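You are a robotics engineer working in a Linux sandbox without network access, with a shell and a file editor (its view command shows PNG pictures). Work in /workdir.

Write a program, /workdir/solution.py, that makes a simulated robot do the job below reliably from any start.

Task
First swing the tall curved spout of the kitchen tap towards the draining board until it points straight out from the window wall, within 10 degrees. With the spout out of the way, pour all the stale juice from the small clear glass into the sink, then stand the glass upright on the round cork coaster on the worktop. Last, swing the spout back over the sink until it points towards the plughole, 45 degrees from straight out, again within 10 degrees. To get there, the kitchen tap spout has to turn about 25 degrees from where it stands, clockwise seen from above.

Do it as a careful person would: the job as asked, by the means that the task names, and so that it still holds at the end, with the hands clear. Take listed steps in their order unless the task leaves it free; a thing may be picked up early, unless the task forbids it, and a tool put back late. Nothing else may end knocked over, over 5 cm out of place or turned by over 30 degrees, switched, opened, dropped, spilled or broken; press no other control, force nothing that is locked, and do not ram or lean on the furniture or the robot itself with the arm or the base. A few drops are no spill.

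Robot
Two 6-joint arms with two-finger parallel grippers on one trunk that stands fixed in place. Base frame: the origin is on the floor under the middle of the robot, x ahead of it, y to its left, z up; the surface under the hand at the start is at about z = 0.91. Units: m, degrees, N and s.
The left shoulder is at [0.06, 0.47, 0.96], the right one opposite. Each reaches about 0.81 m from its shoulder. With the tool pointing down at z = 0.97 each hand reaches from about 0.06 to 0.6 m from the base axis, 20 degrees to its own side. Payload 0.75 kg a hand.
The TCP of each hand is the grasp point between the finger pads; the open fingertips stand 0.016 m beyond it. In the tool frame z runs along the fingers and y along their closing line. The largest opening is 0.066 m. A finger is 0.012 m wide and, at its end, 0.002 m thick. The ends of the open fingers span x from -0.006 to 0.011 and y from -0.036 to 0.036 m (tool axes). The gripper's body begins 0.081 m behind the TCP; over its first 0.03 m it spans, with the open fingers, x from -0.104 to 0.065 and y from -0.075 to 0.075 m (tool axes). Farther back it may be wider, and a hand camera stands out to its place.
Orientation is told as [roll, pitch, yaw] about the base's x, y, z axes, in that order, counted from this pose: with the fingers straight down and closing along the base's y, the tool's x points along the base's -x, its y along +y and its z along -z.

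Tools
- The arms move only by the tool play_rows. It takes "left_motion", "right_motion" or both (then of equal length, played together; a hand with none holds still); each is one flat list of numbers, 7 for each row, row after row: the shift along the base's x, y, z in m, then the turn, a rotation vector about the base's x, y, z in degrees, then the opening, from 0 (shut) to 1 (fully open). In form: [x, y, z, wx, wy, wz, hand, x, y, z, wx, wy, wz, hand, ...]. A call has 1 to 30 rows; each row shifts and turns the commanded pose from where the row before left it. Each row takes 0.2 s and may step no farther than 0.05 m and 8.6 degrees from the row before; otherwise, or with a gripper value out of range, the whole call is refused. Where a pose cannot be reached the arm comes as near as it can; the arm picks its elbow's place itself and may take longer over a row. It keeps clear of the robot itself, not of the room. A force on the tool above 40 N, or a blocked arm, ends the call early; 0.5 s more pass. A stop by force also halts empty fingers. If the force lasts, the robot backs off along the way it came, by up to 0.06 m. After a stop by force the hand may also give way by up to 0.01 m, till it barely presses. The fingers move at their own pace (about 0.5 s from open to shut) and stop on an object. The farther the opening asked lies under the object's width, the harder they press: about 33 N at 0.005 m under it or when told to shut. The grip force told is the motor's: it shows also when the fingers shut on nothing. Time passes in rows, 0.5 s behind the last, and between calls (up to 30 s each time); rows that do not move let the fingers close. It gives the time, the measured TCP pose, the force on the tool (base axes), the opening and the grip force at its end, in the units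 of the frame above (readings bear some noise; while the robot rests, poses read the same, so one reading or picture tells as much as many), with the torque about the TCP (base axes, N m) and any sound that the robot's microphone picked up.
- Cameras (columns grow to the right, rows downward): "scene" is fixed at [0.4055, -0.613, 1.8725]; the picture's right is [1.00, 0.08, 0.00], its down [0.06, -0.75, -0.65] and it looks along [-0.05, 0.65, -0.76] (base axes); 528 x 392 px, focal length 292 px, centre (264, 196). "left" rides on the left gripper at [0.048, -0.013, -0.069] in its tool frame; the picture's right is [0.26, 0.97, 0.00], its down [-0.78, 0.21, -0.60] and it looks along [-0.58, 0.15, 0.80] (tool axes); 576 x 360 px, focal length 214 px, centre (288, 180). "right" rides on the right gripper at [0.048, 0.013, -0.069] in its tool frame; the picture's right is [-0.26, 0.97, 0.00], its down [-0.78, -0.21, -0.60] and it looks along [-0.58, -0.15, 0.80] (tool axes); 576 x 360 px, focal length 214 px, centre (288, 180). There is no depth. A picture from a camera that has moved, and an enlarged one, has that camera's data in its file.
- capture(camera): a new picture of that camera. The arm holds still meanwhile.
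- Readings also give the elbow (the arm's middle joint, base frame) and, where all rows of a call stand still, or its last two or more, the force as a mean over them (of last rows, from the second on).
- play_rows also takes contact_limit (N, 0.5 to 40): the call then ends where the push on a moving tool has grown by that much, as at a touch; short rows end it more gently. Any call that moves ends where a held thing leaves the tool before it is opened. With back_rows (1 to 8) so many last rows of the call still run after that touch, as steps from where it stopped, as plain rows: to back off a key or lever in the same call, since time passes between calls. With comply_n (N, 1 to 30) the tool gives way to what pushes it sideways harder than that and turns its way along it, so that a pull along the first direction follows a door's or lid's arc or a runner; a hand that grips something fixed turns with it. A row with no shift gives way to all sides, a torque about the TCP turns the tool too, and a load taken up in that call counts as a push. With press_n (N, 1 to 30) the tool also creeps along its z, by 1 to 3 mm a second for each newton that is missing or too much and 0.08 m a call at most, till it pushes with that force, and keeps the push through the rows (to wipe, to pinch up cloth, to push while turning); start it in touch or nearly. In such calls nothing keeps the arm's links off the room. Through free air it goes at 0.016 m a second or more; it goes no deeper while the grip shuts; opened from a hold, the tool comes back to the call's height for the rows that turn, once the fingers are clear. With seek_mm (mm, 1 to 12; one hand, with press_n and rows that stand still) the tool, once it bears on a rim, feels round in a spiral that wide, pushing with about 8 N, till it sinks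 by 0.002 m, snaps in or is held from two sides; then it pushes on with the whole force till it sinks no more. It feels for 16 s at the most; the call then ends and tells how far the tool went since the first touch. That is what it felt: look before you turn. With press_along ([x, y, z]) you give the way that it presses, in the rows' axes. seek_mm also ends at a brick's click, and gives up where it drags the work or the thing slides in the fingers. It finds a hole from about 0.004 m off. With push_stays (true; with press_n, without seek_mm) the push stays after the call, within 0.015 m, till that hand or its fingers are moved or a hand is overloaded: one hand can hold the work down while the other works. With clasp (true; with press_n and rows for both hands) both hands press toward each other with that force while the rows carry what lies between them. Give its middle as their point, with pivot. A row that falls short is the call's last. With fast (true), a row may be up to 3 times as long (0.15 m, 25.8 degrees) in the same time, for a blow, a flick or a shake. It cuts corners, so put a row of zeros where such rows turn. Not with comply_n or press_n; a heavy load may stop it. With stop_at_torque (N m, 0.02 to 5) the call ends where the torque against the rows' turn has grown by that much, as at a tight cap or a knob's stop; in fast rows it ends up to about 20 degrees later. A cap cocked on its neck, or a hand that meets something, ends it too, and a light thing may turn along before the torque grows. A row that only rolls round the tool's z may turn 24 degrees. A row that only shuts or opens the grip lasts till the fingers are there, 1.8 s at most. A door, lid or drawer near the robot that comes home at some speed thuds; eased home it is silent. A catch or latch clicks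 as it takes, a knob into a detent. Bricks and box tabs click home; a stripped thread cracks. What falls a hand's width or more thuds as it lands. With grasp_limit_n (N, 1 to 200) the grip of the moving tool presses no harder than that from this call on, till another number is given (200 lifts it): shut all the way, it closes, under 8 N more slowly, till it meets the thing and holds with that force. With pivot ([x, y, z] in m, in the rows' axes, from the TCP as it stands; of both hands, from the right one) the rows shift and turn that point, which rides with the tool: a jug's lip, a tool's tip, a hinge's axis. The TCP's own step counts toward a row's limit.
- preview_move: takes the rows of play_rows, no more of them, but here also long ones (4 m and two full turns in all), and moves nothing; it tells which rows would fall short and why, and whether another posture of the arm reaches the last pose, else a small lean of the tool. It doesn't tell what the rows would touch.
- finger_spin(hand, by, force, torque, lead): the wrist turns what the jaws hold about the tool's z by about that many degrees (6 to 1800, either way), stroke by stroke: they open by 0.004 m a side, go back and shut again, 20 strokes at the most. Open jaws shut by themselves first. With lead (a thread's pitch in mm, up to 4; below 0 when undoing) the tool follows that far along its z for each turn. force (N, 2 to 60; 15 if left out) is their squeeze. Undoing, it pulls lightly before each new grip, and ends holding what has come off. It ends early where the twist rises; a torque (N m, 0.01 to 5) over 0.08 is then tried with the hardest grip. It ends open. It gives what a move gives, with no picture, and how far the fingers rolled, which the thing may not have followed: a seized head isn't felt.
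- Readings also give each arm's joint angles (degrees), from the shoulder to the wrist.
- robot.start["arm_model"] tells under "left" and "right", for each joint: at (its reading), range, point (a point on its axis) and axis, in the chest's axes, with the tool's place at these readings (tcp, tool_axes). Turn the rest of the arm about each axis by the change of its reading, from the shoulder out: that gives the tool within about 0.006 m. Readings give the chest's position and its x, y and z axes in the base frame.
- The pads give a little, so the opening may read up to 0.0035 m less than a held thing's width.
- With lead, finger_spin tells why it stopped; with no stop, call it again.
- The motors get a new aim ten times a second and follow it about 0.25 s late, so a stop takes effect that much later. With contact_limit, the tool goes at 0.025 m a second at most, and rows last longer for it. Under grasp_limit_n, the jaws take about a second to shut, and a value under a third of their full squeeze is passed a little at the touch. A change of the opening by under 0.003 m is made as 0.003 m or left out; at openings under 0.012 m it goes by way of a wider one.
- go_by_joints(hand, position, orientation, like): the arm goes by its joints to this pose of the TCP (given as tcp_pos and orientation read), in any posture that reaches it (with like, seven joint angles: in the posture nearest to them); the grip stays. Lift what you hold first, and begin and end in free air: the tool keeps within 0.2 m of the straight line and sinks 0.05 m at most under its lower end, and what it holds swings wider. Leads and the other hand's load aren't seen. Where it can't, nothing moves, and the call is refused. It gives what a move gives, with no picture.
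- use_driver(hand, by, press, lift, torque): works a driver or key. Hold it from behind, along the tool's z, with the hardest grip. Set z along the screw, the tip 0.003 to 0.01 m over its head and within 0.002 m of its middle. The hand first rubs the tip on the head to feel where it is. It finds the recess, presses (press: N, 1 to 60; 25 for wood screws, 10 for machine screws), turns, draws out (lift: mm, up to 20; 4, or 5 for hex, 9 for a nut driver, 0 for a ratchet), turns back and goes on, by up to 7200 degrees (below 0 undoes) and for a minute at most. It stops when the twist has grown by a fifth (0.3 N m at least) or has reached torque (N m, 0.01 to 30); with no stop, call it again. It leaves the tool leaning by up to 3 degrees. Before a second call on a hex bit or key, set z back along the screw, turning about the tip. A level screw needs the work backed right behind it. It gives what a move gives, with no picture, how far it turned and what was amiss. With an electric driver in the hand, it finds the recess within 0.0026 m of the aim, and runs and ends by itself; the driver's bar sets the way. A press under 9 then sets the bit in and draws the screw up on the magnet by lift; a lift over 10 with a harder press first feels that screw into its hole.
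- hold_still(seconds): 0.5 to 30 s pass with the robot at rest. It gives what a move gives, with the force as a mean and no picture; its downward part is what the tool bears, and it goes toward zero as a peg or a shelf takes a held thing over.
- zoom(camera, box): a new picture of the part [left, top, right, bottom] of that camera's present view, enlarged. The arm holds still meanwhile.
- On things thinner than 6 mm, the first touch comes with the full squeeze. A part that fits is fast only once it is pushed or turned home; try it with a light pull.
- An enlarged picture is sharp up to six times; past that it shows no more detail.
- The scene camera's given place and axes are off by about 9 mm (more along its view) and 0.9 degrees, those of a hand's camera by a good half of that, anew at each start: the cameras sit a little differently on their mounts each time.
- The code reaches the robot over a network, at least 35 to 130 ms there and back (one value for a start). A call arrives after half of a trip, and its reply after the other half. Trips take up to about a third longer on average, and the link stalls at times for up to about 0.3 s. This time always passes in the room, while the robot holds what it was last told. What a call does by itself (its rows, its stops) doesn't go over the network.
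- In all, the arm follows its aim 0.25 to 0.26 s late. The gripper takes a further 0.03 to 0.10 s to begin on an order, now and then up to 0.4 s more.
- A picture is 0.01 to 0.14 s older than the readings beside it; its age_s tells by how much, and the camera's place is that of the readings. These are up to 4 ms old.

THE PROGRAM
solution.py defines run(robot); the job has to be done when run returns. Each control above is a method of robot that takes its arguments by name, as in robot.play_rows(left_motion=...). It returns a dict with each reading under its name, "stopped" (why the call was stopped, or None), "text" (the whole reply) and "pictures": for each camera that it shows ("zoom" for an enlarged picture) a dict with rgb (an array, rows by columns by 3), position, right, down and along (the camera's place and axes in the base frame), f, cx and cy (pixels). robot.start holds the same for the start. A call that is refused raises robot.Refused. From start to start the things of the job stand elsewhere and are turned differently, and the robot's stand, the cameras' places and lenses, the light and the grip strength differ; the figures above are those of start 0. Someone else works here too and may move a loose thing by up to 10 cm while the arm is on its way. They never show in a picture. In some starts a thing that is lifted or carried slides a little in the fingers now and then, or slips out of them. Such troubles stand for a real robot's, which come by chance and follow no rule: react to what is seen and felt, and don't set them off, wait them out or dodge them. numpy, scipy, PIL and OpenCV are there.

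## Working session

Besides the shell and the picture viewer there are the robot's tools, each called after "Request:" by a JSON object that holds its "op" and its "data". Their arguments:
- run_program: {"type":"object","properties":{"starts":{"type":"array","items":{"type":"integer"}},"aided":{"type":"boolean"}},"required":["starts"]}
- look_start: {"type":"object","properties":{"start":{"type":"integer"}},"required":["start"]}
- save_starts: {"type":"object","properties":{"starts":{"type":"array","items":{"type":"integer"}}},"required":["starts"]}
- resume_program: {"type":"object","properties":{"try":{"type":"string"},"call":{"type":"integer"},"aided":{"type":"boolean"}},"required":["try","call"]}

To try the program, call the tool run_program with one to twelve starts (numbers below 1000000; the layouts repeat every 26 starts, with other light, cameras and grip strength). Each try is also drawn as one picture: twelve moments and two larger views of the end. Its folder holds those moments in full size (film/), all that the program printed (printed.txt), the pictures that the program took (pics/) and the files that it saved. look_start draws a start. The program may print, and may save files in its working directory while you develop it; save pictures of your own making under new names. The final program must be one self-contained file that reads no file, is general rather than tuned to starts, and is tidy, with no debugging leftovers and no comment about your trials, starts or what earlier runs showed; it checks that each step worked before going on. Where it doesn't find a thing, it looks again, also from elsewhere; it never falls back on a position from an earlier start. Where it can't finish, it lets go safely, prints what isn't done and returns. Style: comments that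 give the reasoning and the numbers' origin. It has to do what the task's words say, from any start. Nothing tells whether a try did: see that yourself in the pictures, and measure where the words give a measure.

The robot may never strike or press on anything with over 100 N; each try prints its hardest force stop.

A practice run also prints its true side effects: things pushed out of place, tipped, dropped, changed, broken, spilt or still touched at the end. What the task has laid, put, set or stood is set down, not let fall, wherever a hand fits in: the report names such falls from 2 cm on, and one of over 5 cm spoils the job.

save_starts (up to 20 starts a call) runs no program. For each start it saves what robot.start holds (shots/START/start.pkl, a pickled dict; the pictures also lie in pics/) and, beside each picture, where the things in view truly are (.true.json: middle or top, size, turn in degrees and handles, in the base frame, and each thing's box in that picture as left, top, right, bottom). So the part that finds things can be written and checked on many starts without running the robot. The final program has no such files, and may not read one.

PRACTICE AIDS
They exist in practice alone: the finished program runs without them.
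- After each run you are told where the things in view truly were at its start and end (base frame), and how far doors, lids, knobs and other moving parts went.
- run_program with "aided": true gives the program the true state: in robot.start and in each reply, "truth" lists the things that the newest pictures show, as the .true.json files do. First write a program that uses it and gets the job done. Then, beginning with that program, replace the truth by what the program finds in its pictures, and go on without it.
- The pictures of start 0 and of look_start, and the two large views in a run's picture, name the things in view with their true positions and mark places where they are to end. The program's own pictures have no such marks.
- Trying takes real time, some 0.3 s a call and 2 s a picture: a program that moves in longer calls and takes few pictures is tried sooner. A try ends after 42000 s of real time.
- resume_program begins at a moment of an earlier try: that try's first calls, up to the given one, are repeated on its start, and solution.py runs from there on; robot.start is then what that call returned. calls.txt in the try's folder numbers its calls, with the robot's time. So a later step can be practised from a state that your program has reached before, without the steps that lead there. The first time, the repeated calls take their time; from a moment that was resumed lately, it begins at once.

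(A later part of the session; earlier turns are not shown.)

```bash
cd /workdir && sed -n 330,660p dev/main.py
```

```text
class Thing:
    """A loose thing: its score, the level that it stands at and by how much
    that may be off, and the least score that counts as seen."""

    def __init__(self, name, score, level, doubt, least):
        self.name, self.score, self.level, self.doubt, self.least = name, score, level, doubt, least

    def fits(self, view, middle, reach, rise=0.0, tries=4):
        """Fits within `reach` of a place. With `rise`, the height is free by that much, and so is the lean."""
        def score(poses, blur):
            # An outline tells little of distance, but an error of angle leaves the camera's height as it is.
            height = ((view.eye - poses[:, :3]) * lean_of(poses)[..., 2]).sum(1)
            return self.score(view, poses, blur) - 0.025 * ((height - view.eye[2] + self.level) / self.doubt) ** 2

        scale = view.scale(middle)
        blur = float(np.clip(0.003 * scale, 1.5, 5))
        step = max(1.4 * blur / scale, 0.002, np.max(reach) / 60)
        free = float(rise > 0)
        return search(score, (blur, blur / 2 + 0.15, min(blur / 4 + 0.5, 1.2)),
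                      (*middle, 0, 0, 0.04), (*np.broadcast_to(reach, 2), rise, 0, 0, 0),
                      (step, step, free * step, free * 4, free * 4, 0.012 * (self.score is juice_score)), tries)

    def find(self, view, middle, reach, rise=0.0):
        pose, value = self.fits(view, middle, reach, rise)[0]
        return pose if value >= self.least else None


# The least scores lie between what a thing in view gives and what bare worktop gives.
FULL_GLASS = Thing("glass of juice", juice_score, WORKTOP, 0.012, 0.27)
EMPTY_GLASS = Thing("empty glass", empty_score, WORKTOP + 0.003, 0.012, 0.29)  # it may be on the coaster
COASTER = Thing("coaster", coaster_score, COASTER_TOP, 0.005, 0.25)


def find_sink(view):
    """The basin's middle and the direction toward the wall, from the dark unit's outline on the wood."""
    def score(poses, blur):
        middle, ahead, left = at_level(poses[:, :2], DECK), heading(poses[:, 2]), heading(poses[:, 2] + 90)

        def point(x, y):
            return middle + x * ahead + y * left

        corner = point(DECK_FRONT, DECK_END)
        outline = line(point(DECK_BACK, DECK_END), corner, 25), line(corner, point(DECK_FRONT, 0.5), 31)
        (x, y), rounded = BASIN / 2, 0.025
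        rim = [line(point(s * x, rounded - y), point(s * x, y - rounded), 15) for s in (1, -1)]
        rim += [line(point(rounded - x, s * y), point(x - rounded, s * y), 11) for s in (1, -1)]
        end, front = (view.border("warm", blur, curve, 0.08).mean(1) for curve in outline)
        return (2 * np.sqrt(end * front) + np.hstack([view.edge(blur, curve) for curve in rim]).mean(1)) / 3

    pose, value = search(score, (2.5, 1.2), (0.55, 0, 0), (0.2, 0.4, 15), (0.015, 0.015, 3), 5)[0]  # all within reach
    return (at_level(pose[:2], DECK), pose[2]) if value > 0.38 else None


def find_tap(view, riser, reach):
    """The riser's place, within `reach` of the one given, and the spout's bearing."""
    free = float(reach > 0)
    pose, value = search(lambda poses, blur: tap_score(view, poses, blur), (2.2, 1.5, 0.9), (*riser, 30),
                         (reach, reach, 0, 45), (0.006 * free, 0.006 * free, 0.008 * free, 1 + free), 16)[0]
    return (pose[:3], pose[3]) if value > 0.26 else None


def sight_spout(view, grip):
    """The camera's place, and the bearings and scores of all that might be the spout's end near a place.
    Highlights blur the pipe's width, so a picture tells no distance; three are tried, the expected one preferred."""
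    bearings, values = [], []
    for farther, cost in ((0, 0), (-0.03, 0.04), (0.03, 0.04)):
        middle = grip + farther * heading(bearing(grip - view.eye))
        for pose, value in search(lambda poses, blur: head_score(view, poses, blur), (2.5, 1.5, 1.0), (*middle, 0, 0, 0),
                                  (0, 0.09, 0.032, 6, 0, 0), (0, 0.002, 0.002, 3, 0, 0), 7):
            bearings.append(bearing(pose[:3] - view.eye))
            values.append(value - cost)
    return view.eye, np.array(bearings), np.array(values)


def crossing(guess, doubt, sightings):
    """The likeliest place, from a guess that is good to `doubt` and from bearings that are good to 1.5 degrees;
    and how many pictures show the spout there. A window frame may score as high, but not from several sides."""
    ticks = np.linspace(-0.08, 0.08, 161)
    offsets = at_level(np.stack(np.meshgrid(ticks, ticks), -1).reshape(-1, 2), 0.0)
    support = []
    for eye, bearings, values in sightings:
        off = bearing(guess + offsets - eye)[:, None] - bearings
        support.append((40 * (values - 0.17) - (off / 1.5) ** 2 / 2).max(1).clip(0))  # the background scores about 0.17
    best = np.argmax(sum(support) - ((offsets / doubt) ** 2).sum(1) / 2)
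    return guess + offsets[best], sum(each[best] > 2 for each in support)


def camera_shift(view, position, axes):
    """How far a hand camera sits from its given place (tool axes), by where it sees the open fingers."""
    corners = [(FINGER * (1, side, 1))[::-side] for side in (1, -1)]
    outline = np.array([line(a, b, 9) for finger in corners for a, b in zip(finger, finger[1:])])

    def score(shifts, blur):
        return view.border("dark", blur, position + (outline - shifts[:, None, None]) @ axes.T, 0.5).mean((1, 2))

    shift, value = search(score, (3, 1.5, 0.9), (0, 0, 0), (0.016, 0.016, 0.02), (0.002, 0.002, 0.004), 3)[0]
    return shift if value > 0.4 else None


# ---------------------------------------------------------------- the arms

class Arm:
    def __init__(self, robot, side):
        self.robot, self.side, self.reading = robot, side, robot.start
        self.rest = self.position, self.axes
        self.shoulder = np.add(robot.start["chest position"], robot.start["arm_model"][side]["point"][1])
        self.jaws = 1.0
        self.carrying = False
        self.hang = self.width = None  # how far a held glass reaches under the TCP, and the opening then
        self.shift = None  # of the camera, once the fingers have shown against something light

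    @property
    def position(self):
        return np.array(self.reading[self.side + "_tcp_pos"], float)

    @property
    def axes(self):
        angles = self.reading[self.side + "_orientation"]
        return Rotation.from_euler("xyz", angles, degrees=True).as_matrix() @ np.diag([-1.0, 1.0, -1.0])

    @property
    def tilt(self):
        """How far below level the fingers point."""
        along = self.axes[:, 2]
        return float(np.degrees(np.arctan2(-along[2], along @ self.outward(self.position))))

    @property
    def opening(self):
        return self.reading[self.side + "_opening"]

    def view(self, picture):
        if self.shift is None and self.jaws == 1:
            self.shift = camera_shift(View(picture), self.position, self.axes)
        return View(picture, 0.0 if self.shift is None else self.axes @ self.shift)

    def look(self):
        return self.view(self.robot.capture(camera=self.side)["pictures"][self.side])

    def play(self, rows, **options):
        """Plays rows of shift and turn; tells whether all of them ran."""
        motion = [float(number) for row in rows for number in (*row, self.jaws)]
        self.reading = self.robot.play_rows(**{self.side + "_motion": motion}, **options)
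        if self.carrying and self.opening < 0.04:  # well under the width of the glass's foot
            self.carrying = False
            raise Slipped
        if self.carrying and self.opening > self.width + 0.0004:
            # The glass widens upward: sliding down by 0.02 m, it pushes the jaws about 0.001 m apart.
            self.holds(self.hang + 20 * (self.opening - self.width))
        return not self.reading["stopped"]

    def holds(self, hang):
        self.carrying, self.hang, self.width = True, float(np.clip(hang, GLASS_GRIP_H, GLASS_H)), self.opening

    def grip(self, jaws, **options):
        self.jaws = jaws
        self.play(np.zeros((3, 6)), **options)

    def follow(self, poses, step=0.03, turn=6.0):
        """Runs through the poses, from where the hand is read to be; tells whether it was left to finish."""
        rows, (position, axes) = [], (self.position, self.axes)
        for next_position, next_axes in poses:
            shift = next_position - position
            spin = Rotation.from_matrix(next_axes @ axes.T).as_rotvec(degrees=True)
            count = int(max(np.linalg.norm(shift) / step, np.linalg.norm(spin) / turn)) + 1
            rows += [np.r_[shift, spin] / count] * count
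            position, axes = next_position, next_axes
        return all(self.play(rows[first:first + 30]) for first in range(0, len(rows), 30))

    def go(self, position, axes, via=(), within=0.004, step=0.03, tries=4):
        """Friction leaves the hand short of its command, so what is missing is added until it is there."""
        stops = 0
        for _ in range(tries):
            stops += not self.follow([*via, (position, axes)], step)
            if stops > 1:
                raise Trouble(f"the {self.side} arm is held up ({self.reading['stopped']})")
            via, miss = (), np.linalg.norm(self.position - position)
            if miss < within:
                break
        if miss > 0.03:
            raise Trouble(f"the {self.side} hand cannot get to {np.round(position, 2)}")

    def outward(self, point):
        return unit((point - self.shoulder) * (1, 1, 0))

    def glide(self, position, tilt, **options):
        """Goes there with the fingers pointing away from the shoulder all the way. The arm then stays
        in one upright plane, where the wrist may straighten without having to flip."""
        count = int(np.linalg.norm(position - self.position) / 0.06) + 1
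        way = zip(np.linspace(self.position, position, count + 1)[1:], np.linspace(self.tilt, tilt, count + 1)[1:])
        *via, last = [(point, tool_axes(bearing(self.outward(point)), down)) for point, down in way]
        self.go(*last, via=via, **options)

    def carry(self, place, tilt=GLASS_TILT):
        """Carries the glass slowly, so that it does not slop. The height is put right every
        0.06 m: the glass may slide, and the arm sags by 0.02 m more stretched out than folded."""
        legs = int(apart(place, self.position) / 0.06) + 1
        for point in np.linspace(self.position[:2], place[:2], legs + 1)[1:-1]:
            self.glide(at_level(point, CARRY_LEVEL + self.hang), self.tilt, step=0.012, tries=1)
        self.glide(at_level(place[:2], CARRY_LEVEL + self.hang), tilt, within=0.008, step=0.012)

    def short_of(self, point, back):
        """The place that lies this far from a point toward the shoulder, as far as the arm folds."""
        return point - self.outward(point) * min(back, max(apart(point, self.shoulder) - NEAREST, 0.03))

    def withdraw(self):
        """Out from round the glass, back along the fingers since the glass widens upward; then up over it."""
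        self.glide(self.short_of(self.position, 0.05) + 0.05 * UP, self.tilt, within=0.02, step=0.012)
        self.glide(at_level(self.position[:2], max(self.position[2], WORKTOP + 0.14)), 60, within=0.02)

    def park(self):
        self.go(*self.rest, within=0.03)


# ---------------------------------------------------------------- the job

class Job:
    def __init__(self, robot):
        self.robot = robot
        self.left, self.right = Arm(robot, "left"), Arm(robot, "right")
        self.scene = View(robot.start["pictures"]["scene"])
        self.right.view(robot.start["pictures"]["right"])
        self.to_do = ["swing the spout aside", "pour the juice into the sink",
                      "stand the glass on the coaster", "swing the spout back"]
        self.basin = self.wall = self.riser = self.toward = self.coaster = self.taken_at = None
        self.spout, self.glass = SPOUT_FIRST, FULL_GLASS
        self.scene_error = np.zeros(3)  # from where the scene camera puts the spout to where the hand finds it
        self.slide = np.zeros(3)  # of the glass between the pads, as last seen: forward, up and swung
        self.aim = np.zeros(3)  # how far off the coaster's middle to aim, after a miss

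    def do(self):
        self.locate_sink()
        self.coaster = self.locate(COASTER)
        self.swing_spout(SPOUT_ASIDE)
        self.to_do.pop(0)
        self.deal_with_glass()
        self.to_do.pop(0)
        self.swing_spout(SPOUT_BACK)
        self.to_do.pop(0)

    # Looking

    def scene_view(self):
        return View(self.robot.capture(camera="scene")["pictures"]["scene"])

    def enlarged(self, camera, view, point, half_height):
        """A closer picture of the surroundings of a point, kept inside the camera's view."""
        half = np.clip(half_height * view.scale(point) / view.size[1], 0.05, 0.5) * view.size
        middle = np.clip(view.pixels(point), half, view.size - half)
        box = [int(edge) for edge in (*(middle - half), *(middle + half))]
        picture = self.robot.zoom(camera=camera, box=box)["pictures"]["zoom"]
        return View(picture) if camera == "scene" else self.right.view(picture)

    def lookouts(self):
        """Yields at once, then at each of a few places over the worktop: from each the right hand's
        camera sees another part of it, and the arm hides another part. A held glass is kept low."""
        yield
        for azimuth in (45, 10, -25):
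            if self.right.carrying:
                self.right.carry(self.right.shoulder + 0.26 / np.cos(np.radians(azimuth)) * heading(azimuth))
            else:
                self.right.glide(at_level((self.right.shoulder + 0.24 * heading(azimuth))[:2], WORKTOP + 0.2), 72, within=0.02)
            yield

    def locate_sink(self):
        for _ in self.lookouts():
            sink = find_sink(self.scene_view())
            if sink:
                self.basin, self.wall = sink
                return
        raise Trouble("the sink is not to be seen")

    def from_basin(self, ahead, left):
        return self.basin + ahead * heading(self.wall) + left * heading(self.wall + 90)

    def locate(self, thing):
        """Searches all the worktop that the right hand reaches; a closer picture has to confirm the find."""
        middle = at_level(self.right.shoulder[:2] + (0.42, 0.15), thing.level)
        for _ in self.lookouts():
            for camera in ("scene", "right"):
                view = self.scene_view() if camera == "scene" else self.right.look()
                tried = []
                for guess, value in thing.fits(view, middle, (0.25, 0.45), tries=6):
                    if value < 0.6 * thing.least or any(apart(guess, other) < 0.03 for other in tried):
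                        continue
                    tried.append(guess)
                    close = self.enlarged(camera, view, guess[:3], 0.1)
                    pose, value = thing.fits(close, guess[:3], 0.02, rise=0.01)[0]
                    if value > max(thing.least, 0.3):
                        return close.slide(pose[:3], UP, middle)
        raise Trouble(f"the {thing.name} is not to be seen standing on the worktop")

    # The tap

    def see_spout(self, lost=False):
        """The place to grip; also checks the spout's angle, of which the hand knows nothing if it has lost it. The
        riser's place is fitted only once: seen along the spout's plane, the pipes overlap and it is no longer plain."""
        expected = at_level(self.from_basin(*RISER_FROM_BASIN)[:2], SPOUT_GRIP_Z)
        middle = expected - TAP_REACH * 0.4 * heading(self.wall + 25) - 0.03 * UP
        position, axes = self.left.rest
        for aside in (None, (-0.06, 0.12, -0.05), (-0.06, -0.2, -0.05)):  # the left arm may be in the way
            if aside:
                self.left.go(position + aside, axes, within=0.03)
            view = self.enlarged("scene", self.scene, middle, 0.29)
            tap = find_tap(view, expected, 0.04) if self.riser is None else find_tap(view, self.riser, 0.0)
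            if tap:
                if lost:  # two pictures share most of their error, so the change between them is good
                    self.spout += tap[1] - self.toward
                self.riser, self.toward = tap
                # The picture may be 7 degrees off, so it overrules the hand's travel only well beyond that.
                surprise = self.toward - self.wall - self.spout
                self.spout += surprise * (1 if abs(surprise) > 11 else 0.35)
                # The tap's outline and the sink's each place the riser to about 0.018 m, so their mean is taken.
                return at_level(((self.riser + expected) / 2 - TAP_REACH * heading(self.toward))[:2], SPOUT_GRIP_Z)
        raise Trouble("the tap's spout is not to be seen")

    def swing_spout(self, goal):
        seen = self.see_spout()
        for attempt in range(4):
            if abs(self.spout - goal) <= SPOUT_SLACK:
                return
            grip = self.range_spout(seen + self.scene_error)
            self.scene_error = grip - seen
            try:
                if self.grip_spout(grip, attempt):
                    self.turn_spout(max(goal, SPOUT_LEAST))
                lost = not self.holds_spout()
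            finally:
                self.leave_spout()
            seen = self.see_spout(lost)
        if abs(self.spout - goal) > SPOUT_SLACK + 2:
```

```bash
cd /workdir && sed -n 660,970p dev/main.py
```

```text
        if abs(self.spout - goal) > SPOUT_SLACK + 2:
            raise Trouble(f"the spout stays at {self.spout:.0f} degrees")

    def range_spout(self, guess):
        """The place to grip, where the hand camera's lines of sight from three sides meet."""
        grip, sightings = guess, []
        for back, aside, up in SPOUT_LOOKS:
            self.left.go(grip - back * heading(self.wall) + aside * heading(self.wall + 90) + up * UP,
                         tool_axes(self.wall, SPOUT_TILT), within=0.015)
            sightings.append(sight_spout(self.left.look(), grip))
            grip, agreeing = crossing(guess, 0.025, sightings)
            if agreeing >= 3:
                return grip
        raise Trouble("the spout does not show to the left hand's camera")

    def grip_spout(self, grip, attempt):
        """Takes the spout's end between the fingers; tells whether it is there."""
        ahead, axes = heading(self.wall), tool_axes(self.wall, SPOUT_TILT)
        self.left.go(grip - 0.075 * ahead, axes, within=0.008)
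        grip = crossing(grip, 0.012, [sight_spout(self.left.look(), grip)])[0]
        self.left.go(grip - 0.06 * ahead, axes, within=0.005, tries=2)  # in line first, or a fingertip meets the pipe
        # The jaws hold the pipe from 0.01 m beyond the TCP to 0.04 m behind it.
        for depth in (0.005, 0.03):
            if not self.left.follow([(grip + (depth + 0.005 * attempt) * ahead, axes)], step=0.012):
                return False
            # The pipe has to turn between the pads, so the grip is hard only if a light one did not do.
            self.left.grip(0, grasp_limit_n=200 if attempt else 20)
            if self.holds_spout():
                return True
            self.left.grip(1)
        return False

    def holds_spout(self):
        return 0.008 < self.left.opening < 0.032  # the pipe reads thinner the deeper it lies in the jaws

    def turn_spout(self, goal):
        """Leads the gripped end along its circle round the riser."""
        angles = np.linspace(max(self.spout, 0), goal, int(abs(goal - self.spout) / 4) + 2)
        riser, axes = self.left.position + TAP_REACH * heading(self.wall + angles[0]), tool_axes(self.wall, SPOUT_TILT)
        way = riser - TAP_REACH * heading(self.wall + angles[1:])
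        if self.left.follow([(point, axes) for point in way], step=0.008):
            # The hand trails. That is made up once and along the circle only, so as not to strain the tap.
            along = heading(self.wall + goal + 90)
            self.left.play([np.r_[along * np.clip((way[-1] - self.left.position) @ along, -0.016, 0.016) / 2, 0, 0, 0]] * 2)
        if self.holds_spout():
            self.spout = bearing(riser - self.left.position) - self.wall

    def leave_spout(self):
        self.left.grip(1)
        self.left.go(self.left.position - 0.12 * heading(self.wall), self.left.axes, within=0.03, step=0.02)
        self.left.park()

    # The glass

    def deal_with_glass(self):
        place = None
        for _ in range(6):
            try:
                self.take_glass(place)
                if self.glass is FULL_GLASS:
                    self.pour()
                    self.glass = EMPTY_GLASS
                    self.to_do.pop(0)
                place = self.stand_glass()
                if apart(place, self.coaster) < COASTER_R and self.glass_is_on_coaster():
                    return
            except Slipped:
                print("The glass slipped; juice may be spilt." if self.glass is FULL_GLASS else "The empty glass slipped.")
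                place = self.right.position
                # The shut fingers may be in the glass's mouth, so they rise before they open.
                self.right.go(place + 0.07 * UP, self.right.axes, within=0.02, step=0.012)
                self.right.grip(1)
        raise Trouble("the glass does not stay where it should")

    def take_glass(self, place):
        """Takes the glass; it is looked for first at the place given, if any."""
        for _ in range(5):
            place = self.survey_glass(self.locate(self.glass) if place is None else at_level(place[:2], WORKTOP))
            if place is not None and self.close_in(place) and self.lift():
                return
        raise Trouble(f"the {self.glass.name} cannot be taken")

    def survey_glass(self, foot):
        """Finds the glass from a place that clears it wherever it may have been moved to."""
        for _ in range(3):
            self.right.glide(self.right.short_of(foot, 0.115) + (GLASS_GRIP_H + 0.1) * UP, 64, within=0.01)
            pose, value = self.glass.fits(self.right.look(), foot, MOVED, rise=0.02)[0]
            if value < 1.25 * self.glass.least:  # in so wide a search, wood grain scores higher too
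                return None
            shift, foot = apart(pose, foot), at_level(pose[:2], np.clip(pose[2], WORKTOP - 0.01, WORKTOP + 0.02))
            if shift < 0.04:
                return foot
        return None

    def close_in(self, foot):
        """Brings the open fingers round the glass, with 0.005 m to spare on each side; backs out if it is gone."""
        grip = foot + GLASS_GRIP_H * UP
        for back, up, tilt, slack in APPROACH:
            self.right.glide(self.right.short_of(grip, back) + up * UP, tilt, within=0.001 + back / 20, step=0.015)
            pose = self.glass.find(self.right.look(), grip - GLASS_GRIP_H * UP, slack, rise=slack)
            seen = None if pose is None else pose[:3] + GLASS_GRIP_H * lean_of(pose)[:, 2]
            if seen is None or np.linalg.norm(seen - grip) > 1.5 * slack:
                self.right.withdraw()
                return False
            grip = seen
        self.right.glide(grip, GLASS_TILT, within=0.002, step=0.008)
        return True

    def lift(self):
        self.right.grip(0, grasp_limit_n=200)
        if not 0.046 < self.right.opening < 0.062:
            self.right.grip(1)
            self.right.withdraw()
            return False
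        self.taken_at, self.slide = self.right.position, np.zeros(3)
        self.right.holds(GLASS_GRIP_H)
        self.right.carry(self.taken_at)
        return True

    def pouring_pose(self, lip, tip):
        """The hand's pose with the glass tipped by this angle about the lowest point of its rim.

        The glass tips to the right and a little forward, which is mostly a roll of the wrist. Most of the
        hand's sideways swing is turned back, to keep the elbow bent and the wrist off its singular posture."""
        azimuth = bearing(self.right.outward(lip))
        upright, turn = tool_axes(azimuth, GLASS_TILT), turned(tip * heading(azimuth + 18))
        turn = turned(0.6 * (azimuth - bearing(turn @ upright[:, 2])) * UP) @ turn
        to_lip = RIM_R * heading(azimuth + 18 - 90) + (GLASS_H - GLASS_GRIP_H) * UP
        rise = 0.03 * max(tip - 75, 0) / 45  # the hand's body swings down toward the sink's rim
        return lip + rise * UP - turn @ to_lip, turn @ upright

    def pour(self):
        # Over the part of the basin next to the right arm: 0.09 m and more inside its rim, and no farther
        # from the shoulder than 0.655 m, beyond which the joints' friction reads as a large force.
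        lip = self.from_basin(-0.06, -0.09)
        lip -= self.right.outward(lip) * np.clip(apart(lip, self.right.shoulder) - 0.655, 0, 0.03)
        self.right.carry(self.pouring_pose(lip, 0)[0])
        lip[2] = CARRY_LEVEL + self.right.hang + GLASS_H - GLASS_GRIP_H
        for most in (120, 130):
            self.tip(lip, 0, most, 3.5)
            self.right.play(np.zeros((12, 6)))  # lets the last drops fall over the basin
            self.tip(lip, most, 0, 6)
            if not self.juice_is_left():
                return
        raise Trouble("juice stays in the glass")

    def tip(self, lip, first, last, turn):
        """Tips the glass from one angle to another. After a stop it goes on from the nearest pose of the way."""
        way = [self.pouring_pose(lip, angle) for angle in np.linspace(first, last, abs(last - first) // 5 + 1)[1:]]
        for _ in range(3):
            if self.right.follow(way, turn=turn):
                return
            way = way[int(np.argmax([np.trace(axes.T @ self.right.axes) for _, axes in way])):]
        raise Trouble(f"the right arm is held up ({self.right.reading['stopped']})")

    def held_glass(self, view):
        """The pose of the held, emptied glass, and whether it shows plainly. The pads keep it centred,
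        but it may have slid or swung between them. It is taken to have done so as little as possible."""
        position, across = self.right.position, self.right.axes[:, 1]
        ahead = np.cross(across, UP)

        def pose_of(slides):
            grip = position + slides[:, :1] * ahead + slides[:, 1:2] * UP
            poses = np.column_stack([grip, slides[:, 2:] * across[:2], np.zeros(len(slides))])
            poses[:, :3] -= GLASS_GRIP_H * lean_of(poses)[..., 2]
            return poses

        def score(slides, blur):
            # From this close the floor and the sides are plain; the rim is lost among the window's edges.
            curves = placed(empty_shape, pose_of(slides), view.eye)
            floor, rim, right, left = (view.edge(blur, curve, 0.06).mean(1) for curve in curves)
            pale = view.border("pale", blur, curves[0], 0.06).mean(1)
            return (2 * floor + pale + rim + right + left) / 6 - 0.06 * ((slides / (0.025, 0.025, 30)) ** 2).sum(1)

        # Glare leaves only thin lines of the floor, which the wide search blurs away; hence a fine one as well.
        wide = search(score, (4, 2, 1.2), (-0.006, -0.01, 0), (0.024, 0.028, 35), (0.002, 0.002, 5), 6)
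        fine = search(score, (1.5, 1.2), self.slide, (0.005, 0.005, 5), (0.001, 0.001, 2.5), 3)
        best, value = max(wide + fine, key=lambda fit: fit[1])
        if value < 0.36:  # what the background alone gives
            return pose_of(np.array([[0, GLASS_GRIP_H - self.right.hang, 0]]))[0], False
        self.slide, glass = best, pose_of(best[None])[0]
        self.right.holds(position[2] - glass[2])
        return glass, True

    def juice_is_left(self):
        """Whether the floor of the upright glass is covered; single drops are not."""
        view = self.right.look()
        floor = self.held_glass(view)[0][None, :3] + (FLOOR_H + 0.001) * UP
        points = np.hstack([arc(floor, FLOOR_R * share, 0, 360, 25) for share in (0.3, 0.6, 0.9)])
        return (view.values("juice", points) > 0.75).mean() > 0.25

    def beside_coaster(self, aside, back):
        """Where to hold the glass for a look at the coaster: to one side of it, since
        the glass blurs what is straight ahead, and short of it, but well on the worktop."""
        swing = np.arcsin(np.clip(aside / apart(self.coaster, self.right.shoulder), -0.5, 0.5))
        outward = heading(bearing(self.coaster - self.right.shoulder) + np.degrees(swing))
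        place = self.right.short_of(self.coaster + aside * np.cross(UP, outward), back)
        overhang = (self.from_basin(WORKTOP_FRONT + 0.03, 0) - place) @ heading(self.wall)
        return place + outward * np.clip(overhang / (outward @ heading(self.wall)), 0, back - 0.02)

    def sight_coaster(self):
        """Looks until the coaster shows close by where the look before put it, which leaves little way to go blind."""
        near = (0.085, 0.05)  # on the left: the camera is turned to the right, and has the whole coaster in view
        offset, farther = near, itertools.cycle([(-0.08, 0.11), (0.12, 0.09)])
        for _ in range(8):
            self.right.carry(self.beside_coaster(*offset))
            view = self.right.look()
            # Farther off, wood grain passes for the flat outline; a coaster that was moved is searched for anew.
            pose = COASTER.find(view, self.coaster, 0.06, rise=0.015)
            if pose is None:
                self.coaster, offset = self.locate(COASTER), next(farther)
                continue
            shift, self.coaster = apart(pose, self.coaster), at_level(pose[:2], COASTER_TOP)
            if offset == near and shift < 0.018:
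                return view
            offset = near
        raise Trouble("the coaster does not show beside the glass")

    def stand_glass(self):
        """Stands the glass on the coaster, and tells where it is. If it has slid out of the camera's
        sight, it is stood on bare worktop instead, well away from the edge, to be taken anew."""
        glass, plain = self.held_glass(self.sight_coaster())
        spot = self.coaster + self.aim
        if not plain and self.right.hang > GLASS_GRIP_H + 0.01:
            along = (self.coaster - self.basin) @ heading(self.wall + 90)
            spot = at_level(self.from_basin(WORKTOP_FRONT + 0.16, along - 0.15)[:2], WORKTOP)
        self.set_down(spot, glass)
        return spot

    def set_down(self, spot, glass):
        """Sets the glass, now at this pose, upright on a spot, lets go and backs away."""
        axes = self.right.axes
        swung = glass[3:5] @ axes[:2, 1]  # about the line between the pads
        tilt = GLASS_TILT - float(np.clip(swung, -20, 6)) * (abs(swung) > 6)
        to_foot = (glass[:3] - self.right.position) @ axes
        down = spot - tool_axes(bearing(self.right.outward(spot)), tilt) @ to_foot
        self.right.carry(down, tilt)
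        self.lower(down)
        self.right.carrying = False
        self.right.grip(1)
        self.right.withdraw()

    def lower(self, down):
        """Lowers until the glass stands. Friction hides so light a touch in the force, but the hand
        stops following its command. Friction stops it too, for up to 0.02 m of command, while it
        turns round; so a short lag counts only within 0.012 m of the expected height."""
        lag = 0.0
        for _ in range(24):
            before = self.right.position
            if not self.right.play([np.r_[(down - before)[:2] / 2 * (lag < 0.003), -0.002, 0, 0, 0]] * 2):
                return  # after a stop by force the hand gives way by itself
            height = self.right.position[2]
            sunk = before[2] - height
            lag = 0.0 if sunk > 0.003 else lag + 0.004 - sunk
            if lag > (0.0055 if height < down[2] + 0.012 else 0.022):
                break
        self.right.play([(0, 0, lag / 2 + 0.003, 0, 0, 0)] * 2)  # or the hand would drop as it opens

    def glass_is_on_coaster(self):
        """Whether the glass stands upright with all of its foot on the coaster, seen with the hand clear."""
        self.right.park()
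        for _ in self.lookouts():
            for camera in ("scene", "right"):
                view = self.scene if camera == "scene" else self.right.look()
                close = self.enlarged(camera, view, self.coaster + 0.03 * UP, 0.12)
                rise = 0.0 if camera == "scene" else 0.02
                coaster = COASTER.find(close, self.coaster, 0.07, rise)
                glass = None if coaster is None else EMPTY_GLASS.find(close, coaster[:3], 0.06)
                if glass is not None:
                    self.right.park()
                    # Part of a miss is the hand's own error, which would come again; so half is made up for.
                    self.aim -= at_level(np.clip(glass[:2] - coaster[:2], -0.016, 0.016), 0.0) / 2
                    return apart(glass, coaster) < COASTER_R - FOOT_R - 0.003
        self.coaster = self.locate(COASTER)  # it may have been moved at the last moment
        return False

    def let_go(self):
        """Puts a held glass back where it was taken from, and clears the hands."""
        try:
            if self.right.carrying:
                self.right.carry(self.right.position)
                self.right.carry(self.taken_at)
                self.lower(self.taken_at)
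        except Slipped:
            print("The glass slipped.")
        self.right.carrying = False
        self.right.grip(1)
        if self.right.position[2] < WORKTOP + 0.12:
            self.right.withdraw()
        self.right.park()
        self.left.park()


def run(robot):
    job = Job(robot)
    try:
        job.do()
        print("Done: the juice is poured out, the glass is on the coaster and the spout is back over the sink.")
    except (Trouble, robot.Refused) as reason:
        print(f"Stopped: {reason}. Not done: {'; '.join(job.to_do)}.")
        try:
            job.let_go()
        except (Trouble, robot.Refused) as hindrance:
            print(f"The hands could not be cleared: {hindrance}.")
```

```bash
cd /workdir && cp dev/main.py solution.py && python -m py_compile solution.py && (python -m pyflakes solution.py 2>/dev/null; true) && grep -n -i -E "truth|aided|open\(|pickle|debug|trial|earlier run|start [0-9]" solution.py; md5sum solution.py dev/main.py
```

```text
8ba70ce55fe23e266dd71806e4518b56  solution.py
8ba70ce55fe23e266dd71806e4518b56  dev/main.py
```

Request:
{"op": "run_program", "data": {"starts": [1052,1053,1054,1055,1056,1057,1058,1059,1060,1061,1062,1063], "aided": false}}

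```text
start 1052: the program ran to its end; ended at 144 s after 95 calls; force stops 0; side effects: none; picture: runs/021_start1052/film.png
truly, at the start (base frame, m): kitchen tap spout middle [0.696, 0.309, 1.279], turned to 25.0 degrees (shut 0.0, open 60.0); small glass middle [0.304, -0.086, 0.948], turned 158.0 degrees; kitchen sink top [0.56, 0.098, 0.748], turned -90.0 degrees; coaster middle [0.473, -0.238, 0.913], turned 147.0 degrees; cutlery top drawer middle [0.476, -0.458, 0.779], slid to 0.0 (shut 0.0, open 0.42); dish cloth middle [0.667, 0.489, 0.932], its own corners [[0.576, 0.519, 0.918], [0.657, 0.452, 0.918], [0.791, 0.464, 0.918], [0.705, 0.522, 0.957]], 28% lying open
truly, at the end (base frame, m): kitchen tap spout middle [0.71, 0.289, 1.279], turned to 42.1 degrees (shut 0.0, open 60.0); small glass middle [0.467, -0.241, 0.954], turned 130.0 degrees; kitchen sink top [0.56, 0.098, 0.748], turned -90.0 degrees; coaster middle [0.473, -0.238, 0.913], turned 147.0 degrees; cutlery top drawer middle [0.476, -0.458, 0.779], slid to 0.0 (shut 0.0, open 0.42); dish cloth middle [0.667, 0.489, 0.932], its own corners [[0.576, 0.519, 0.918], [0.657, 0.452, 0.918], [0.791, 0.464, 0.918], [0.705, 0.522, 0.957]], 28% lying open
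truly, parts that move: kitchen tap spout turns from 0 (shut) to 60 (open) degrees: 25 at the start, 2.1 to 42.1 on the way, 42.1 at the end; cutlery top drawer slides from 0 (shut) to 420 (open) mm: 0 at the start, 0 to 0 on the way, 0 at the end; kitchen tap lever turns from 0 (shut) to 40 (open) degrees: 0 at the start, 0 to 0 on the way, 0 at the end
Done: the juice is poured out, the glass is on the coaster and the spout is back over the sink.

start 1053: the program ran to its end; ended at 135 s after 92 calls; force stops 0; side effects: none; picture: runs/021_start1053/film.png
truly, at the start (base frame, m): kitchen tap spout middle [0.696, 0.309, 1.279], turned to 25.0 degrees (shut 0.0, open 60.0); small glass middle [0.308, -0.228, 0.948], turned 74.0 degrees; kitchen sink top [0.56, 0.098, 0.748], turned -90.0 degrees; coaster middle [0.451, -0.217, 0.913], turned 134.0 degrees; cutlery top drawer middle [0.476, -0.458, 0.779], slid to 0.0 (shut 0.0, open 0.42); dish cloth middle [0.667, 0.489, 0.932], its own corners [[0.576, 0.519, 0.918], [0.657, 0.452, 0.918], [0.791, 0.464, 0.918], [0.705, 0.522, 0.957]], 28% lying open
truly, at the end (base frame, m): kitchen tap spout middle [0.711, 0.288, 1.279], turned to 43.0 degrees (shut 0.0, open 60.0); small glass middle [0.449, -0.221, 0.954], turned 54.0 degrees; kitchen sink top [0.56, 0.098, 0.748], turned -90.0 degrees; coaster middle [0.451, -0.217, 0.913], turned 134.0 degrees; cutlery top drawer middle [0.476, -0.458, 0.779], slid to 0.0 (shut 0.0, open 0.42); dish cloth middle [0.667, 0.489, 0.932], its own corners [[0.576, 0.519, 0.918], [0.657, 0.452, 0.918], [0.791, 0.464, 0.918], [0.705, 0.522, 0.957]], 28% lying open
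truly, parts that move: kitchen tap spout turns from 0 (shut) to 60 (open) degrees: 25 at the start, 3.2 to 43 on the way, 43 at the end; cutlery top drawer slides from 0 (shut) to 420 (open) mm: 0 at the start, 0 to 0 on the way, 0 at the end; kitchen tap lever turns from 0 (shut) to 40 (open) degrees: 0 at the start, 0 to 0 on the way, 0 at the end; cutlery second drawer slides from 0 (shut) to 420 (open) mm: 0 at the start, 0 to 0 on the way, 0 at the end
Done: the juice is poured out, the glass is on the coaster and the spout is back over the sink.

start 1054: the program ran to its end; ended at 147 s after 99 calls; force stops 0; side effects: none; picture: runs/021_start1054/film.png
truly, at the start (base frame, m): kitchen tap spout middle [0.696, 0.309, 1.279], turned to 25.0 degrees (shut 0.0, open 60.0); small glass middle [0.317, -0.207, 0.948], turned -19.0 degrees; kitchen sink top [0.56, 0.098, 0.748], turned -90.0 degrees; coaster middle [0.399, -0.321, 0.913], turned -164.0 degrees; cutlery top drawer middle [0.476, -0.458, 0.779], slid to 0.0 (shut 0.0, open 0.42); dish cloth middle [0.667, 0.489, 0.932], its own corners [[0.576, 0.519, 0.918], [0.657, 0.452, 0.918], [0.791, 0.464, 0.918], [0.705, 0.522, 0.957]], 28% lying open
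truly, at the end (base frame, m): kitchen tap spout middle [0.711, 0.287, 1.279], turned to 43.5 degrees (shut 0.0, open 60.0); small glass middle [0.398, -0.323, 0.954], turned -42.0 degrees; kitchen sink top [0.56, 0.098, 0.748], turned -90.0 degrees; coaster middle [0.399, -0.321, 0.913], turned -164.0 degrees; cutlery top drawer middle [0.476, -0.458, 0.779], slid to 0.0 (shut 0.0, open 0.42)
truly, parts that move: kitchen tap spout turns from 0 (shut) to 60 (open) degrees: 25 at the start, 3.1 to 43.5 on the way, 43.5 at the end; cutlery top drawer slides from 0 (shut) to 420 (open) mm: 0 at the start, 0 to 0 on the way, 0 at the end; kitchen tap lever turns from 0 (shut) to 40 (open) degrees: 0 at the start, 0 to 0 on the way, 0 at the end; cutlery second drawer slides from 0 (shut) to 420 (open) mm: 0 at the start, 0 to 0 on the way, 0 at the end
Done: the juice is poured out, the glass is on the coaster and the spout is back over the sink.

start 1055: the program ran to its end; ended at 144 s after 99 calls; force stops 0; side effects: none; picture: runs/021_start1055/film.png
truly, at the start (base frame, m): kitchen tap spout middle [0.696, 0.309, 1.279], turned to 25.0 degrees (shut 0.0, open 60.0); small glass middle [0.281, -0.118, 0.948], turned 0.0 degrees; kitchen sink top [0.56, 0.098, 0.748], turned -90.0 degrees; coaster middle [0.419, -0.368, 0.913], turned 163.0 degrees; cutlery top drawer middle [0.476, -0.458, 0.779], slid to 0.0 (shut 0.0, open 0.42); dish cloth middle [0.667, 0.489, 0.932], its own corners [[0.576, 0.519, 0.918], [0.657, 0.452, 0.918], [0.791, 0.464, 0.918], [0.705, 0.522, 0.957]], 28% lying open
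truly, at the end (base frame, m): kitchen tap spout middle [0.711, 0.287, 1.279], turned to 43.4 degrees (shut 0.0, open 60.0); small glass middle [0.408, -0.365, 0.954], turned -44.0 degrees; kitchen sink top [0.56, 0.098, 0.748], turned -90.0 degrees; coaster middle [0.419, -0.368, 0.913], turned 163.0 degrees; cutlery top drawer middle [0.476, -0.458, 0.779], slid to 0.0 (shut 0.0, open 0.42); dish cloth middle [0.667, 0.489, 0.932], its own corners [[0.576, 0.519, 0.918], [0.657, 0.452, 0.918], [0.791, 0.464, 0.918], [0.705, 0.522, 0.957]], 28% lying open
truly, parts that move: kitchen tap spout turns from 0 (shut) to 60 (open) degrees: 25 at the start, 3 to 43.4 on the way, 43.4 at the end; cutlery top drawer slides from 0 (shut) to 420 (open) mm: 0 at the start, 0 to 0 on the way, 0 at the end; kitchen tap lever turns from 0 (shut) to 40 (open) degrees: 0 at the start, 0 to 0 on the way, 0 at the end; cutlery second drawer slides from 0 (shut) to 420 (open) mm: 0 at the start, 0 to 0 on the way, 0 at the end
Done: the juice is poured out, the glass is on the coaster and the spout is back over the sink.

start 1056: the program ran to its end; ended at 142 s after 98 calls; force stops 0; side effects: none; picture: runs/021_start1056/film.png
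truly, at the start (base frame, m): kitchen tap spout middle [0.696, 0.309, 1.279], turned to 25.0 degrees (shut 0.0, open 60.0); small glass middle [0.286, -0.01, 0.948], turned 128.0 degrees; kitchen sink top [0.56, 0.098, 0.748], turned -90.0 degrees; coaster middle [0.485, -0.211, 0.913], turned -80.0 degrees; cutlery top drawer middle [0.476, -0.458, 0.779], slid to 0.0 (shut 0.0, open 0.42); dish cloth middle [0.667, 0.489, 0.932], its own corners [[0.576, 0.519, 0.918], [0.657, 0.452, 0.918], [0.791, 0.464, 0.918], [0.705, 0.522, 0.957]], 28% lying open
truly, at the end (base frame, m): kitchen tap spout middle [0.714, 0.284, 1.279], turned to 46.4 degrees (shut 0.0, open 60.0); small glass middle [0.471, -0.219, 0.954], turned 96.0 degrees; kitchen sink top [0.56, 0.098, 0.748], turned -90.0 degrees; coaster middle [0.485, -0.211, 0.913], turned -80.0 degrees; cutlery top drawer middle [0.476, -0.458, 0.779], slid to 0.0 (shut 0.0, open 0.42)
truly, parts that move: kitchen tap spout turns from 0 (shut) to 60 (open) degrees: 25 at the start, 4.4 to 46.4 on the way, 46.4 at the end; cutlery top drawer slides from 0 (shut) to 420 (open) mm: 0 at the start, 0 to 0 on the way, 0 at the end; kitchen tap lever turns from 0 (shut) to 40 (open) degrees: 0 at the start, 0 to 0 on the way, 0 at the end; sink cupboard door turns from 0 (shut) to 98 (open) degrees: 0 at the start, 0 to 0 on the way, 0 at the end
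Done: the juice is poured out, the glass is on the coaster and the spout is back over the sink.

start 1057: the program ran to its end; ended at 137 s after 92 calls; force stops 0; side effects: none; picture: runs/021_start1057/film.png
truly, at the start (base frame, m): kitchen tap spout middle [0.696, 0.309, 1.279], turned to 25.0 degrees (shut 0.0, open 60.0); small glass middle [0.29, -0.104, 0.948], turned -84.0 degrees; kitchen sink top [0.56, 0.098, 0.748], turned -90.0 degrees; coaster middle [0.432, -0.285, 0.913], turned 148.0 degrees; cutlery top drawer middle [0.476, -0.458, 0.779], slid to 0.0 (shut 0.0, open 0.42); dish cloth middle [0.667, 0.489, 0.932], its own corners [[0.576, 0.519, 0.918], [0.657, 0.452, 0.918], [0.791, 0.464, 0.918], [0.705, 0.522, 0.957]], 28% lying open
truly, at the end (base frame, m): kitchen tap spout middle [0.711, 0.287, 1.279], turned to 43.2 degrees (shut 0.0, open 60.0); small glass middle [0.431, -0.286, 0.954], turned -121.0 degrees; kitchen sink top [0.56, 0.098, 0.748], turned -90.0 degrees; coaster middle [0.432, -0.285, 0.913], turned 148.0 degrees; cutlery top drawer middle [0.476, -0.458, 0.779], slid to 0.0 (shut 0.0, open 0.42); dish cloth middle [0.667, 0.489, 0.932], its own corners [[0.576, 0.519, 0.918], [0.657, 0.452, 0.918], [0.791, 0.464, 0.918], [0.705, 0.522, 0.957]], 28% lying open
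truly, parts that move: kitchen tap spout turns from 0 (shut) to 60 (open) degrees: 25 at the start, 2.3 to 43.2 on the way, 43.2 at the end; cutlery top drawer slides from 0 (shut) to 420 (open) mm: 0 at the start, 0 to 0 on the way, 0 at the end; kitchen tap lever turns from 0 (shut) to 40 (open) degrees: 0 at the start, 0 to 0 on the way, 0 at the end; cutlery second drawer slides from 0 (shut) to 420 (open) mm: 0 at the start, 0 to 0 on the way, 0 at the end
Done: the juice is poured out, the glass is on the coaster and the spout is back over the sink.

start 1058: the program ran to its end; ended at 141 s after 97 calls; force stops 0; side effects: none; picture: runs/021_start1058/film.png
truly, at the start (base frame, m): kitchen tap spout middle [0.696, 0.309, 1.279], turned to 25.0 degrees (shut 0.0, open 60.0); small glass middle [0.344, -0.235, 0.948], turned 128.0 degrees; kitchen sink top [0.56, 0.098, 0.748], turned -90.0 degrees; coaster middle [0.503, -0.274, 0.913], turned -66.0 degrees; cutlery top drawer middle [0.476, -0.458, 0.779], slid to 0.0 (shut 0.0, open 0.42); dish cloth middle [0.667, 0.489, 0.932], its own corners [[0.576, 0.519, 0.918], [0.657, 0.452, 0.918], [0.791, 0.464, 0.918], [0.705, 0.522, 0.957]], 28% lying open
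truly, at the end (base frame, m): kitchen tap spout middle [0.71, 0.288, 1.279], turned to 42.4 degrees (shut 0.0, open 60.0); small glass middle [0.492, -0.278, 0.954], turned 111.0 degrees; kitchen sink top [0.56, 0.098, 0.748], turned -90.0 degrees; coaster middle [0.503, -0.274, 0.913], turned -66.0 degrees; cutlery top drawer middle [0.476, -0.458, 0.779], slid to 0.0 (shut 0.0, open 0.42); dish cloth middle [0.667, 0.489, 0.932], its own corners [[0.576, 0.519, 0.918], [0.657, 0.452, 0.918], [0.791, 0.464, 0.918], [0.705, 0.522, 0.957]], 28% lying open
truly, parts that move: kitchen tap spout turns from 0 (shut) to 60 (open) degrees: 25 at the start, 2 to 42.4 on the way, 42.4 at the end; cutlery top drawer slides from 0 (shut) to 420 (open) mm: 0 at the start, 0 to 0 on the way, 0 at the end; kitchen tap lever turns from 0 (shut) to 40 (open) degrees: 0 at the start, 0 to 0 on the way, 0 at the end; cutlery second drawer slides from 0 (shut) to 420 (open) mm: 0 at the start, 0 to 0 on the way, 0 at the end
Done: the juice is poured out, the glass is on the coaster and the spout is back over the sink.

start 1059: the program ran to its end; ended at 140 s after 99 calls; force stops 0; side effects: none; picture: runs/021_start1059/film.png
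truly, at the start (base frame, m): kitchen tap spout middle [0.696, 0.309, 1.279], turned to 25.0 degrees (shut 0.0, open 60.0); small glass middle [0.38, -0.194, 0.948], turned 117.0 degrees; kitchen sink top [0.56, 0.098, 0.748], turned -90.0 degrees; coaster middle [0.386, -0.371, 0.913], turned 10.0 degrees; cutlery top drawer middle [0.476, -0.458, 0.779], slid to 0.0 (shut 0.0, open 0.42); dish cloth middle [0.667, 0.489, 0.932], its own corners [[0.576, 0.519, 0.918], [0.657, 0.452, 0.918], [0.791, 0.464, 0.918], [0.705, 0.522, 0.957]], 28% lying open
truly, at the end (base frame, m): kitchen tap spout middle [0.71, 0.289, 1.279], turned to 42.1 degrees (shut 0.0, open 60.0); small glass middle [0.384, -0.366, 0.954], turned 83.0 degrees; kitchen sink top [0.56, 0.098, 0.748], turned -90.0 degrees; coaster middle [0.386, -0.371, 0.913], turned 10.0 degrees; cutlery top drawer middle [0.476, -0.458, 0.779], slid to 0.0 (shut 0.0, open 0.42); dish cloth middle [0.667, 0.489, 0.932], its own corners [[0.576, 0.519, 0.918], [0.657, 0.452, 0.918], [0.791, 0.464, 0.918], [0.705, 0.522, 0.957]], 28% lying open
truly, parts that move: kitchen tap spout turns from 0 (shut) to 60 (open) degrees: 25 at the start, 2 to 42.1 on the way, 42.1 at the end; cutlery top drawer slides from 0 (shut) to 420 (open) mm: 0 at the start, 0 to 0 on the way, 0 at the end; kitchen tap lever turns from 0 (shut) to 40 (open) degrees: 0 at the start, 0 to 0 on the way, 0 at the end
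Done: the juice is poured out, the glass is on the coaster and the spout is back over the sink.

start 1060: the program ran to its end; ended at 142 s after 98 calls; force stops 0; side effects: none; picture: runs/021_start1060/film.png
truly, at the start (base frame, m): kitchen tap spout middle [0.696, 0.309, 1.279], turned to 25.0 degrees (shut 0.0, open 60.0); small glass middle [0.313, -0.245, 0.948], turned -83.0 degrees; kitchen sink top [0.56, 0.098, 0.748], turned -90.0 degrees; coaster middle [0.434, -0.31, 0.913], turned 130.0 degrees; cutlery top drawer middle [0.476, -0.458, 0.779], slid to 0.0 (shut 0.0, open 0.42); dish cloth middle [0.667, 0.489, 0.932], its own corners [[0.576, 0.519, 0.918], [0.657, 0.452, 0.918], [0.791, 0.464, 0.918], [0.705, 0.522, 0.957]], 28% lying open
truly, at the end (base frame, m): kitchen tap spout middle [0.712, 0.286, 1.279], turned to 44.8 degrees (shut 0.0, open 60.0); small glass middle [0.424, -0.307, 0.954], turned -98.0 degrees; kitchen sink top [0.56, 0.098, 0.748], turned -90.0 degrees; coaster middle [0.434, -0.31, 0.913], turned 130.0 degrees; cutlery top drawer middle [0.476, -0.458, 0.779], slid to 0.0 (shut 0.0, open 0.42); dish cloth middle [0.667, 0.489, 0.932], its own corners [[0.576, 0.519, 0.918], [0.657, 0.452, 0.918], [0.791, 0.464, 0.918], [0.705, 0.522, 0.957]], 28% lying open
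truly, parts that move: kitchen tap spout turns from 0 (shut) to 60 (open) degrees: 25 at the start, 4.5 to 44.8 on the way, 44.8 at the end; cutlery top drawer slides from 0 (shut) to 420 (open) mm: 0 at the start, 0 to 0 on the way, 0 at the end; kitchen tap lever turns from 0 (shut) to 40 (open) degrees: 0 at the start, 0 to 0 on the way, 0 at the end; cutlery second drawer slides from 0 (shut) to 420 (open) mm: 0 at the start, 0 to 0 on the way, 0 at the end
Done: the juice is poured out, the glass is on the coaster and the spout is back over the sink.

start 1061: the program ran to its end; ended at 137 s after 95 calls; force stops 0; side effects: none; picture: runs/021_start1061/film.png
truly, at the start (base frame, m): kitchen tap spout middle [0.696, 0.309, 1.279], turned to 25.0 degrees (shut 0.0, open 60.0); small glass middle [0.298, -0.152, 0.948], turned 81.0 degrees; kitchen sink top [0.56, 0.098, 0.748], turned -90.0 degrees; coaster middle [0.483, -0.236, 0.913], turned 33.0 degrees; cutlery top drawer middle [0.476, -0.458, 0.779], slid to 0.0 (shut 0.0, open 0.42); dish cloth middle [0.667, 0.489, 0.932], its own corners [[0.576, 0.519, 0.918], [0.657, 0.452, 0.918], [0.791, 0.464, 0.918], [0.705, 0.522, 0.957]], 28% lying open
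truly, at the end (base frame, m): kitchen tap spout middle [0.712, 0.286, 1.279], turned to 44.1 degrees (shut 0.0, open 60.0); small glass middle [0.484, -0.237, 0.954], turned 55.0 degrees; kitchen sink top [0.56, 0.098, 0.748], turned -90.0 degrees; coaster middle [0.483, -0.236, 0.913], turned 33.0 degrees; cutlery top drawer middle [0.476, -0.458, 0.779], slid to 0.0 (shut 0.0, open 0.42); dish cloth middle [0.667, 0.489, 0.932], its own corners [[0.576, 0.519, 0.918], [0.657, 0.452, 0.918], [0.791, 0.464, 0.918], [0.705, 0.522, 0.957]], 28% lying open
truly, parts that move: kitchen tap spout turns from 0 (shut) to 60 (open) degrees: 25 at the start, 3.4 to 44.1 on the way, 44.1 at the end; cutlery top drawer slides from 0 (shut) to 420 (open) mm: 0 at the start, 0 to 0 on the way, 0 at the end; kitchen tap lever turns from 0 (shut) to 40 (open) degrees: 0 at the start, 0 to 0 on the way, 0 at the end; cutlery second drawer slides from 0 (shut) to 420 (open) mm: 0 at the start, 0 to 0 on the way, 0 at the end
Done: the juice is poured out, the glass is on the coaster and the spout is back over the sink.

start 1062: the program ran to its end; ended at 141 s after 93 calls; force stops 0; side effects: none; picture: runs/021_start1062/film.png
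truly, at the start (base frame, m): kitchen tap spout middle [0.696, 0.309, 1.279], turned to 25.0 degrees (shut 0.0, open 60.0); small glass middle [0.325, -0.08, 0.948], turned -173.0 degrees; kitchen sink top [0.56, 0.098, 0.748], turned -90.0 degrees; coaster middle [0.5, -0.36, 0.913], turned 121.0 degrees; cutlery top drawer middle [0.476, -0.458, 0.779], slid to 0.0 (shut 0.0, open 0.42); dish cloth middle [0.667, 0.489, 0.932], its own corners [[0.576, 0.519, 0.918], [0.657, 0.452, 0.918], [0.791, 0.464, 0.918], [0.705, 0.522, 0.957]], 28% lying open
truly, at the end (base frame, m): kitchen tap spout middle [0.71, 0.288, 1.279], turned to 42.8 degrees (shut 0.0, open 60.0); small glass middle [0.503, -0.361, 0.954], turned 144.0 degrees; kitchen sink top [0.56, 0.098, 0.748], turned -90.0 degrees; coaster middle [0.5, -0.36, 0.913], turned 121.0 degrees; cutlery top drawer middle [0.476, -0.458, 0.779], slid to 0.0 (shut 0.0, open 0.42); dish cloth middle [0.667, 0.489, 0.932], its own corners [[0.576, 0.519, 0.918], [0.657, 0.452, 0.918], [0.791, 0.464, 0.918], [0.705, 0.522, 0.957]], 28% lying open
truly, parts that move: kitchen tap spout turns from 0 (shut) to 60 (open) degrees: 25 at the start, 1.3 to 42.8 on the way, 42.8 at the end; cutlery top drawer slides from 0 (shut) to 420 (open) mm: 0 at the start, 0 to 0 on the way, 0 at the end; kitchen tap lever turns from 0 (shut) to 40 (open) degrees: 0 at the start, 0 to 0 on the way, 0 at the end; cutlery second drawer slides from 0 (shut) to 420 (open) mm: 0 at the start, 0 to 0 on the way, 0 at the end
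Done: the juice is poured out, the glass is on the coaster and the spout is back over the sink.

start 1063: the program ran to its end; ended at 138 s after 95 calls; force stops 0; side effects: none; picture: runs/021_start1063/film.png
truly, at the start (base frame, m): kitchen tap spout middle [0.696, 0.309, 1.279], turned to 25.0 degrees (shut 0.0, open 60.0); small glass middle [0.315, -0.218, 0.948], turned -125.0 degrees; kitchen sink top [0.56, 0.098, 0.748], turned -90.0 degrees; coaster middle [0.414, -0.237, 0.913], turned -18.0 degrees; cutlery top drawer middle [0.476, -0.458, 0.779], slid to 0.0 (shut 0.0, open 0.42); dish cloth middle [0.667, 0.489, 0.932], its own corners [[0.576, 0.519, 0.918], [0.657, 0.452, 0.918], [0.791, 0.464, 0.918], [0.705, 0.522, 0.957]], 28% lying open
truly, at the end (base frame, m): kitchen tap spout middle [0.709, 0.289, 1.279], turned to 41.8 degrees (shut 0.0, open 60.0); small glass middle [0.414, -0.238, 0.954], turned -136.0 degrees; kitchen sink top [0.56, 0.098, 0.748], turned -90.0 degrees; coaster middle [0.414, -0.237, 0.913], turned -18.0 degrees; cutlery top drawer middle [0.476, -0.458, 0.779], slid to 0.0 (shut 0.0, open 0.42); dish cloth middle [0.667, 0.489, 0.932], its own corners [[0.576, 0.519, 0.918], [0.657, 0.452, 0.918], [0.791, 0.464, 0.918], [0.705, 0.522, 0.957]], 28% lying open
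truly, parts that move: kitchen tap spout turns from 0 (shut) to 60 (open) degrees: 25 at the start, 0.3 to 41.8 on the way, 41.8 at the end; cutlery top drawer slides from 0 (shut) to 420 (open) mm: 0 at the start, 0 to 0 on the way, 0 at the end; kitchen tap lever turns from 0 (shut) to 40 (open) degrees: 0 at the start, 0 to 0 on the way, 0 at the end; cutlery second drawer slides from 0 (shut) to 420 (open) mm: 0 at the start, 0 to 0 on the way, 0 at the end
Done: the juice is poured out, the glass is on the coaster and the spout is back over the sink.
```

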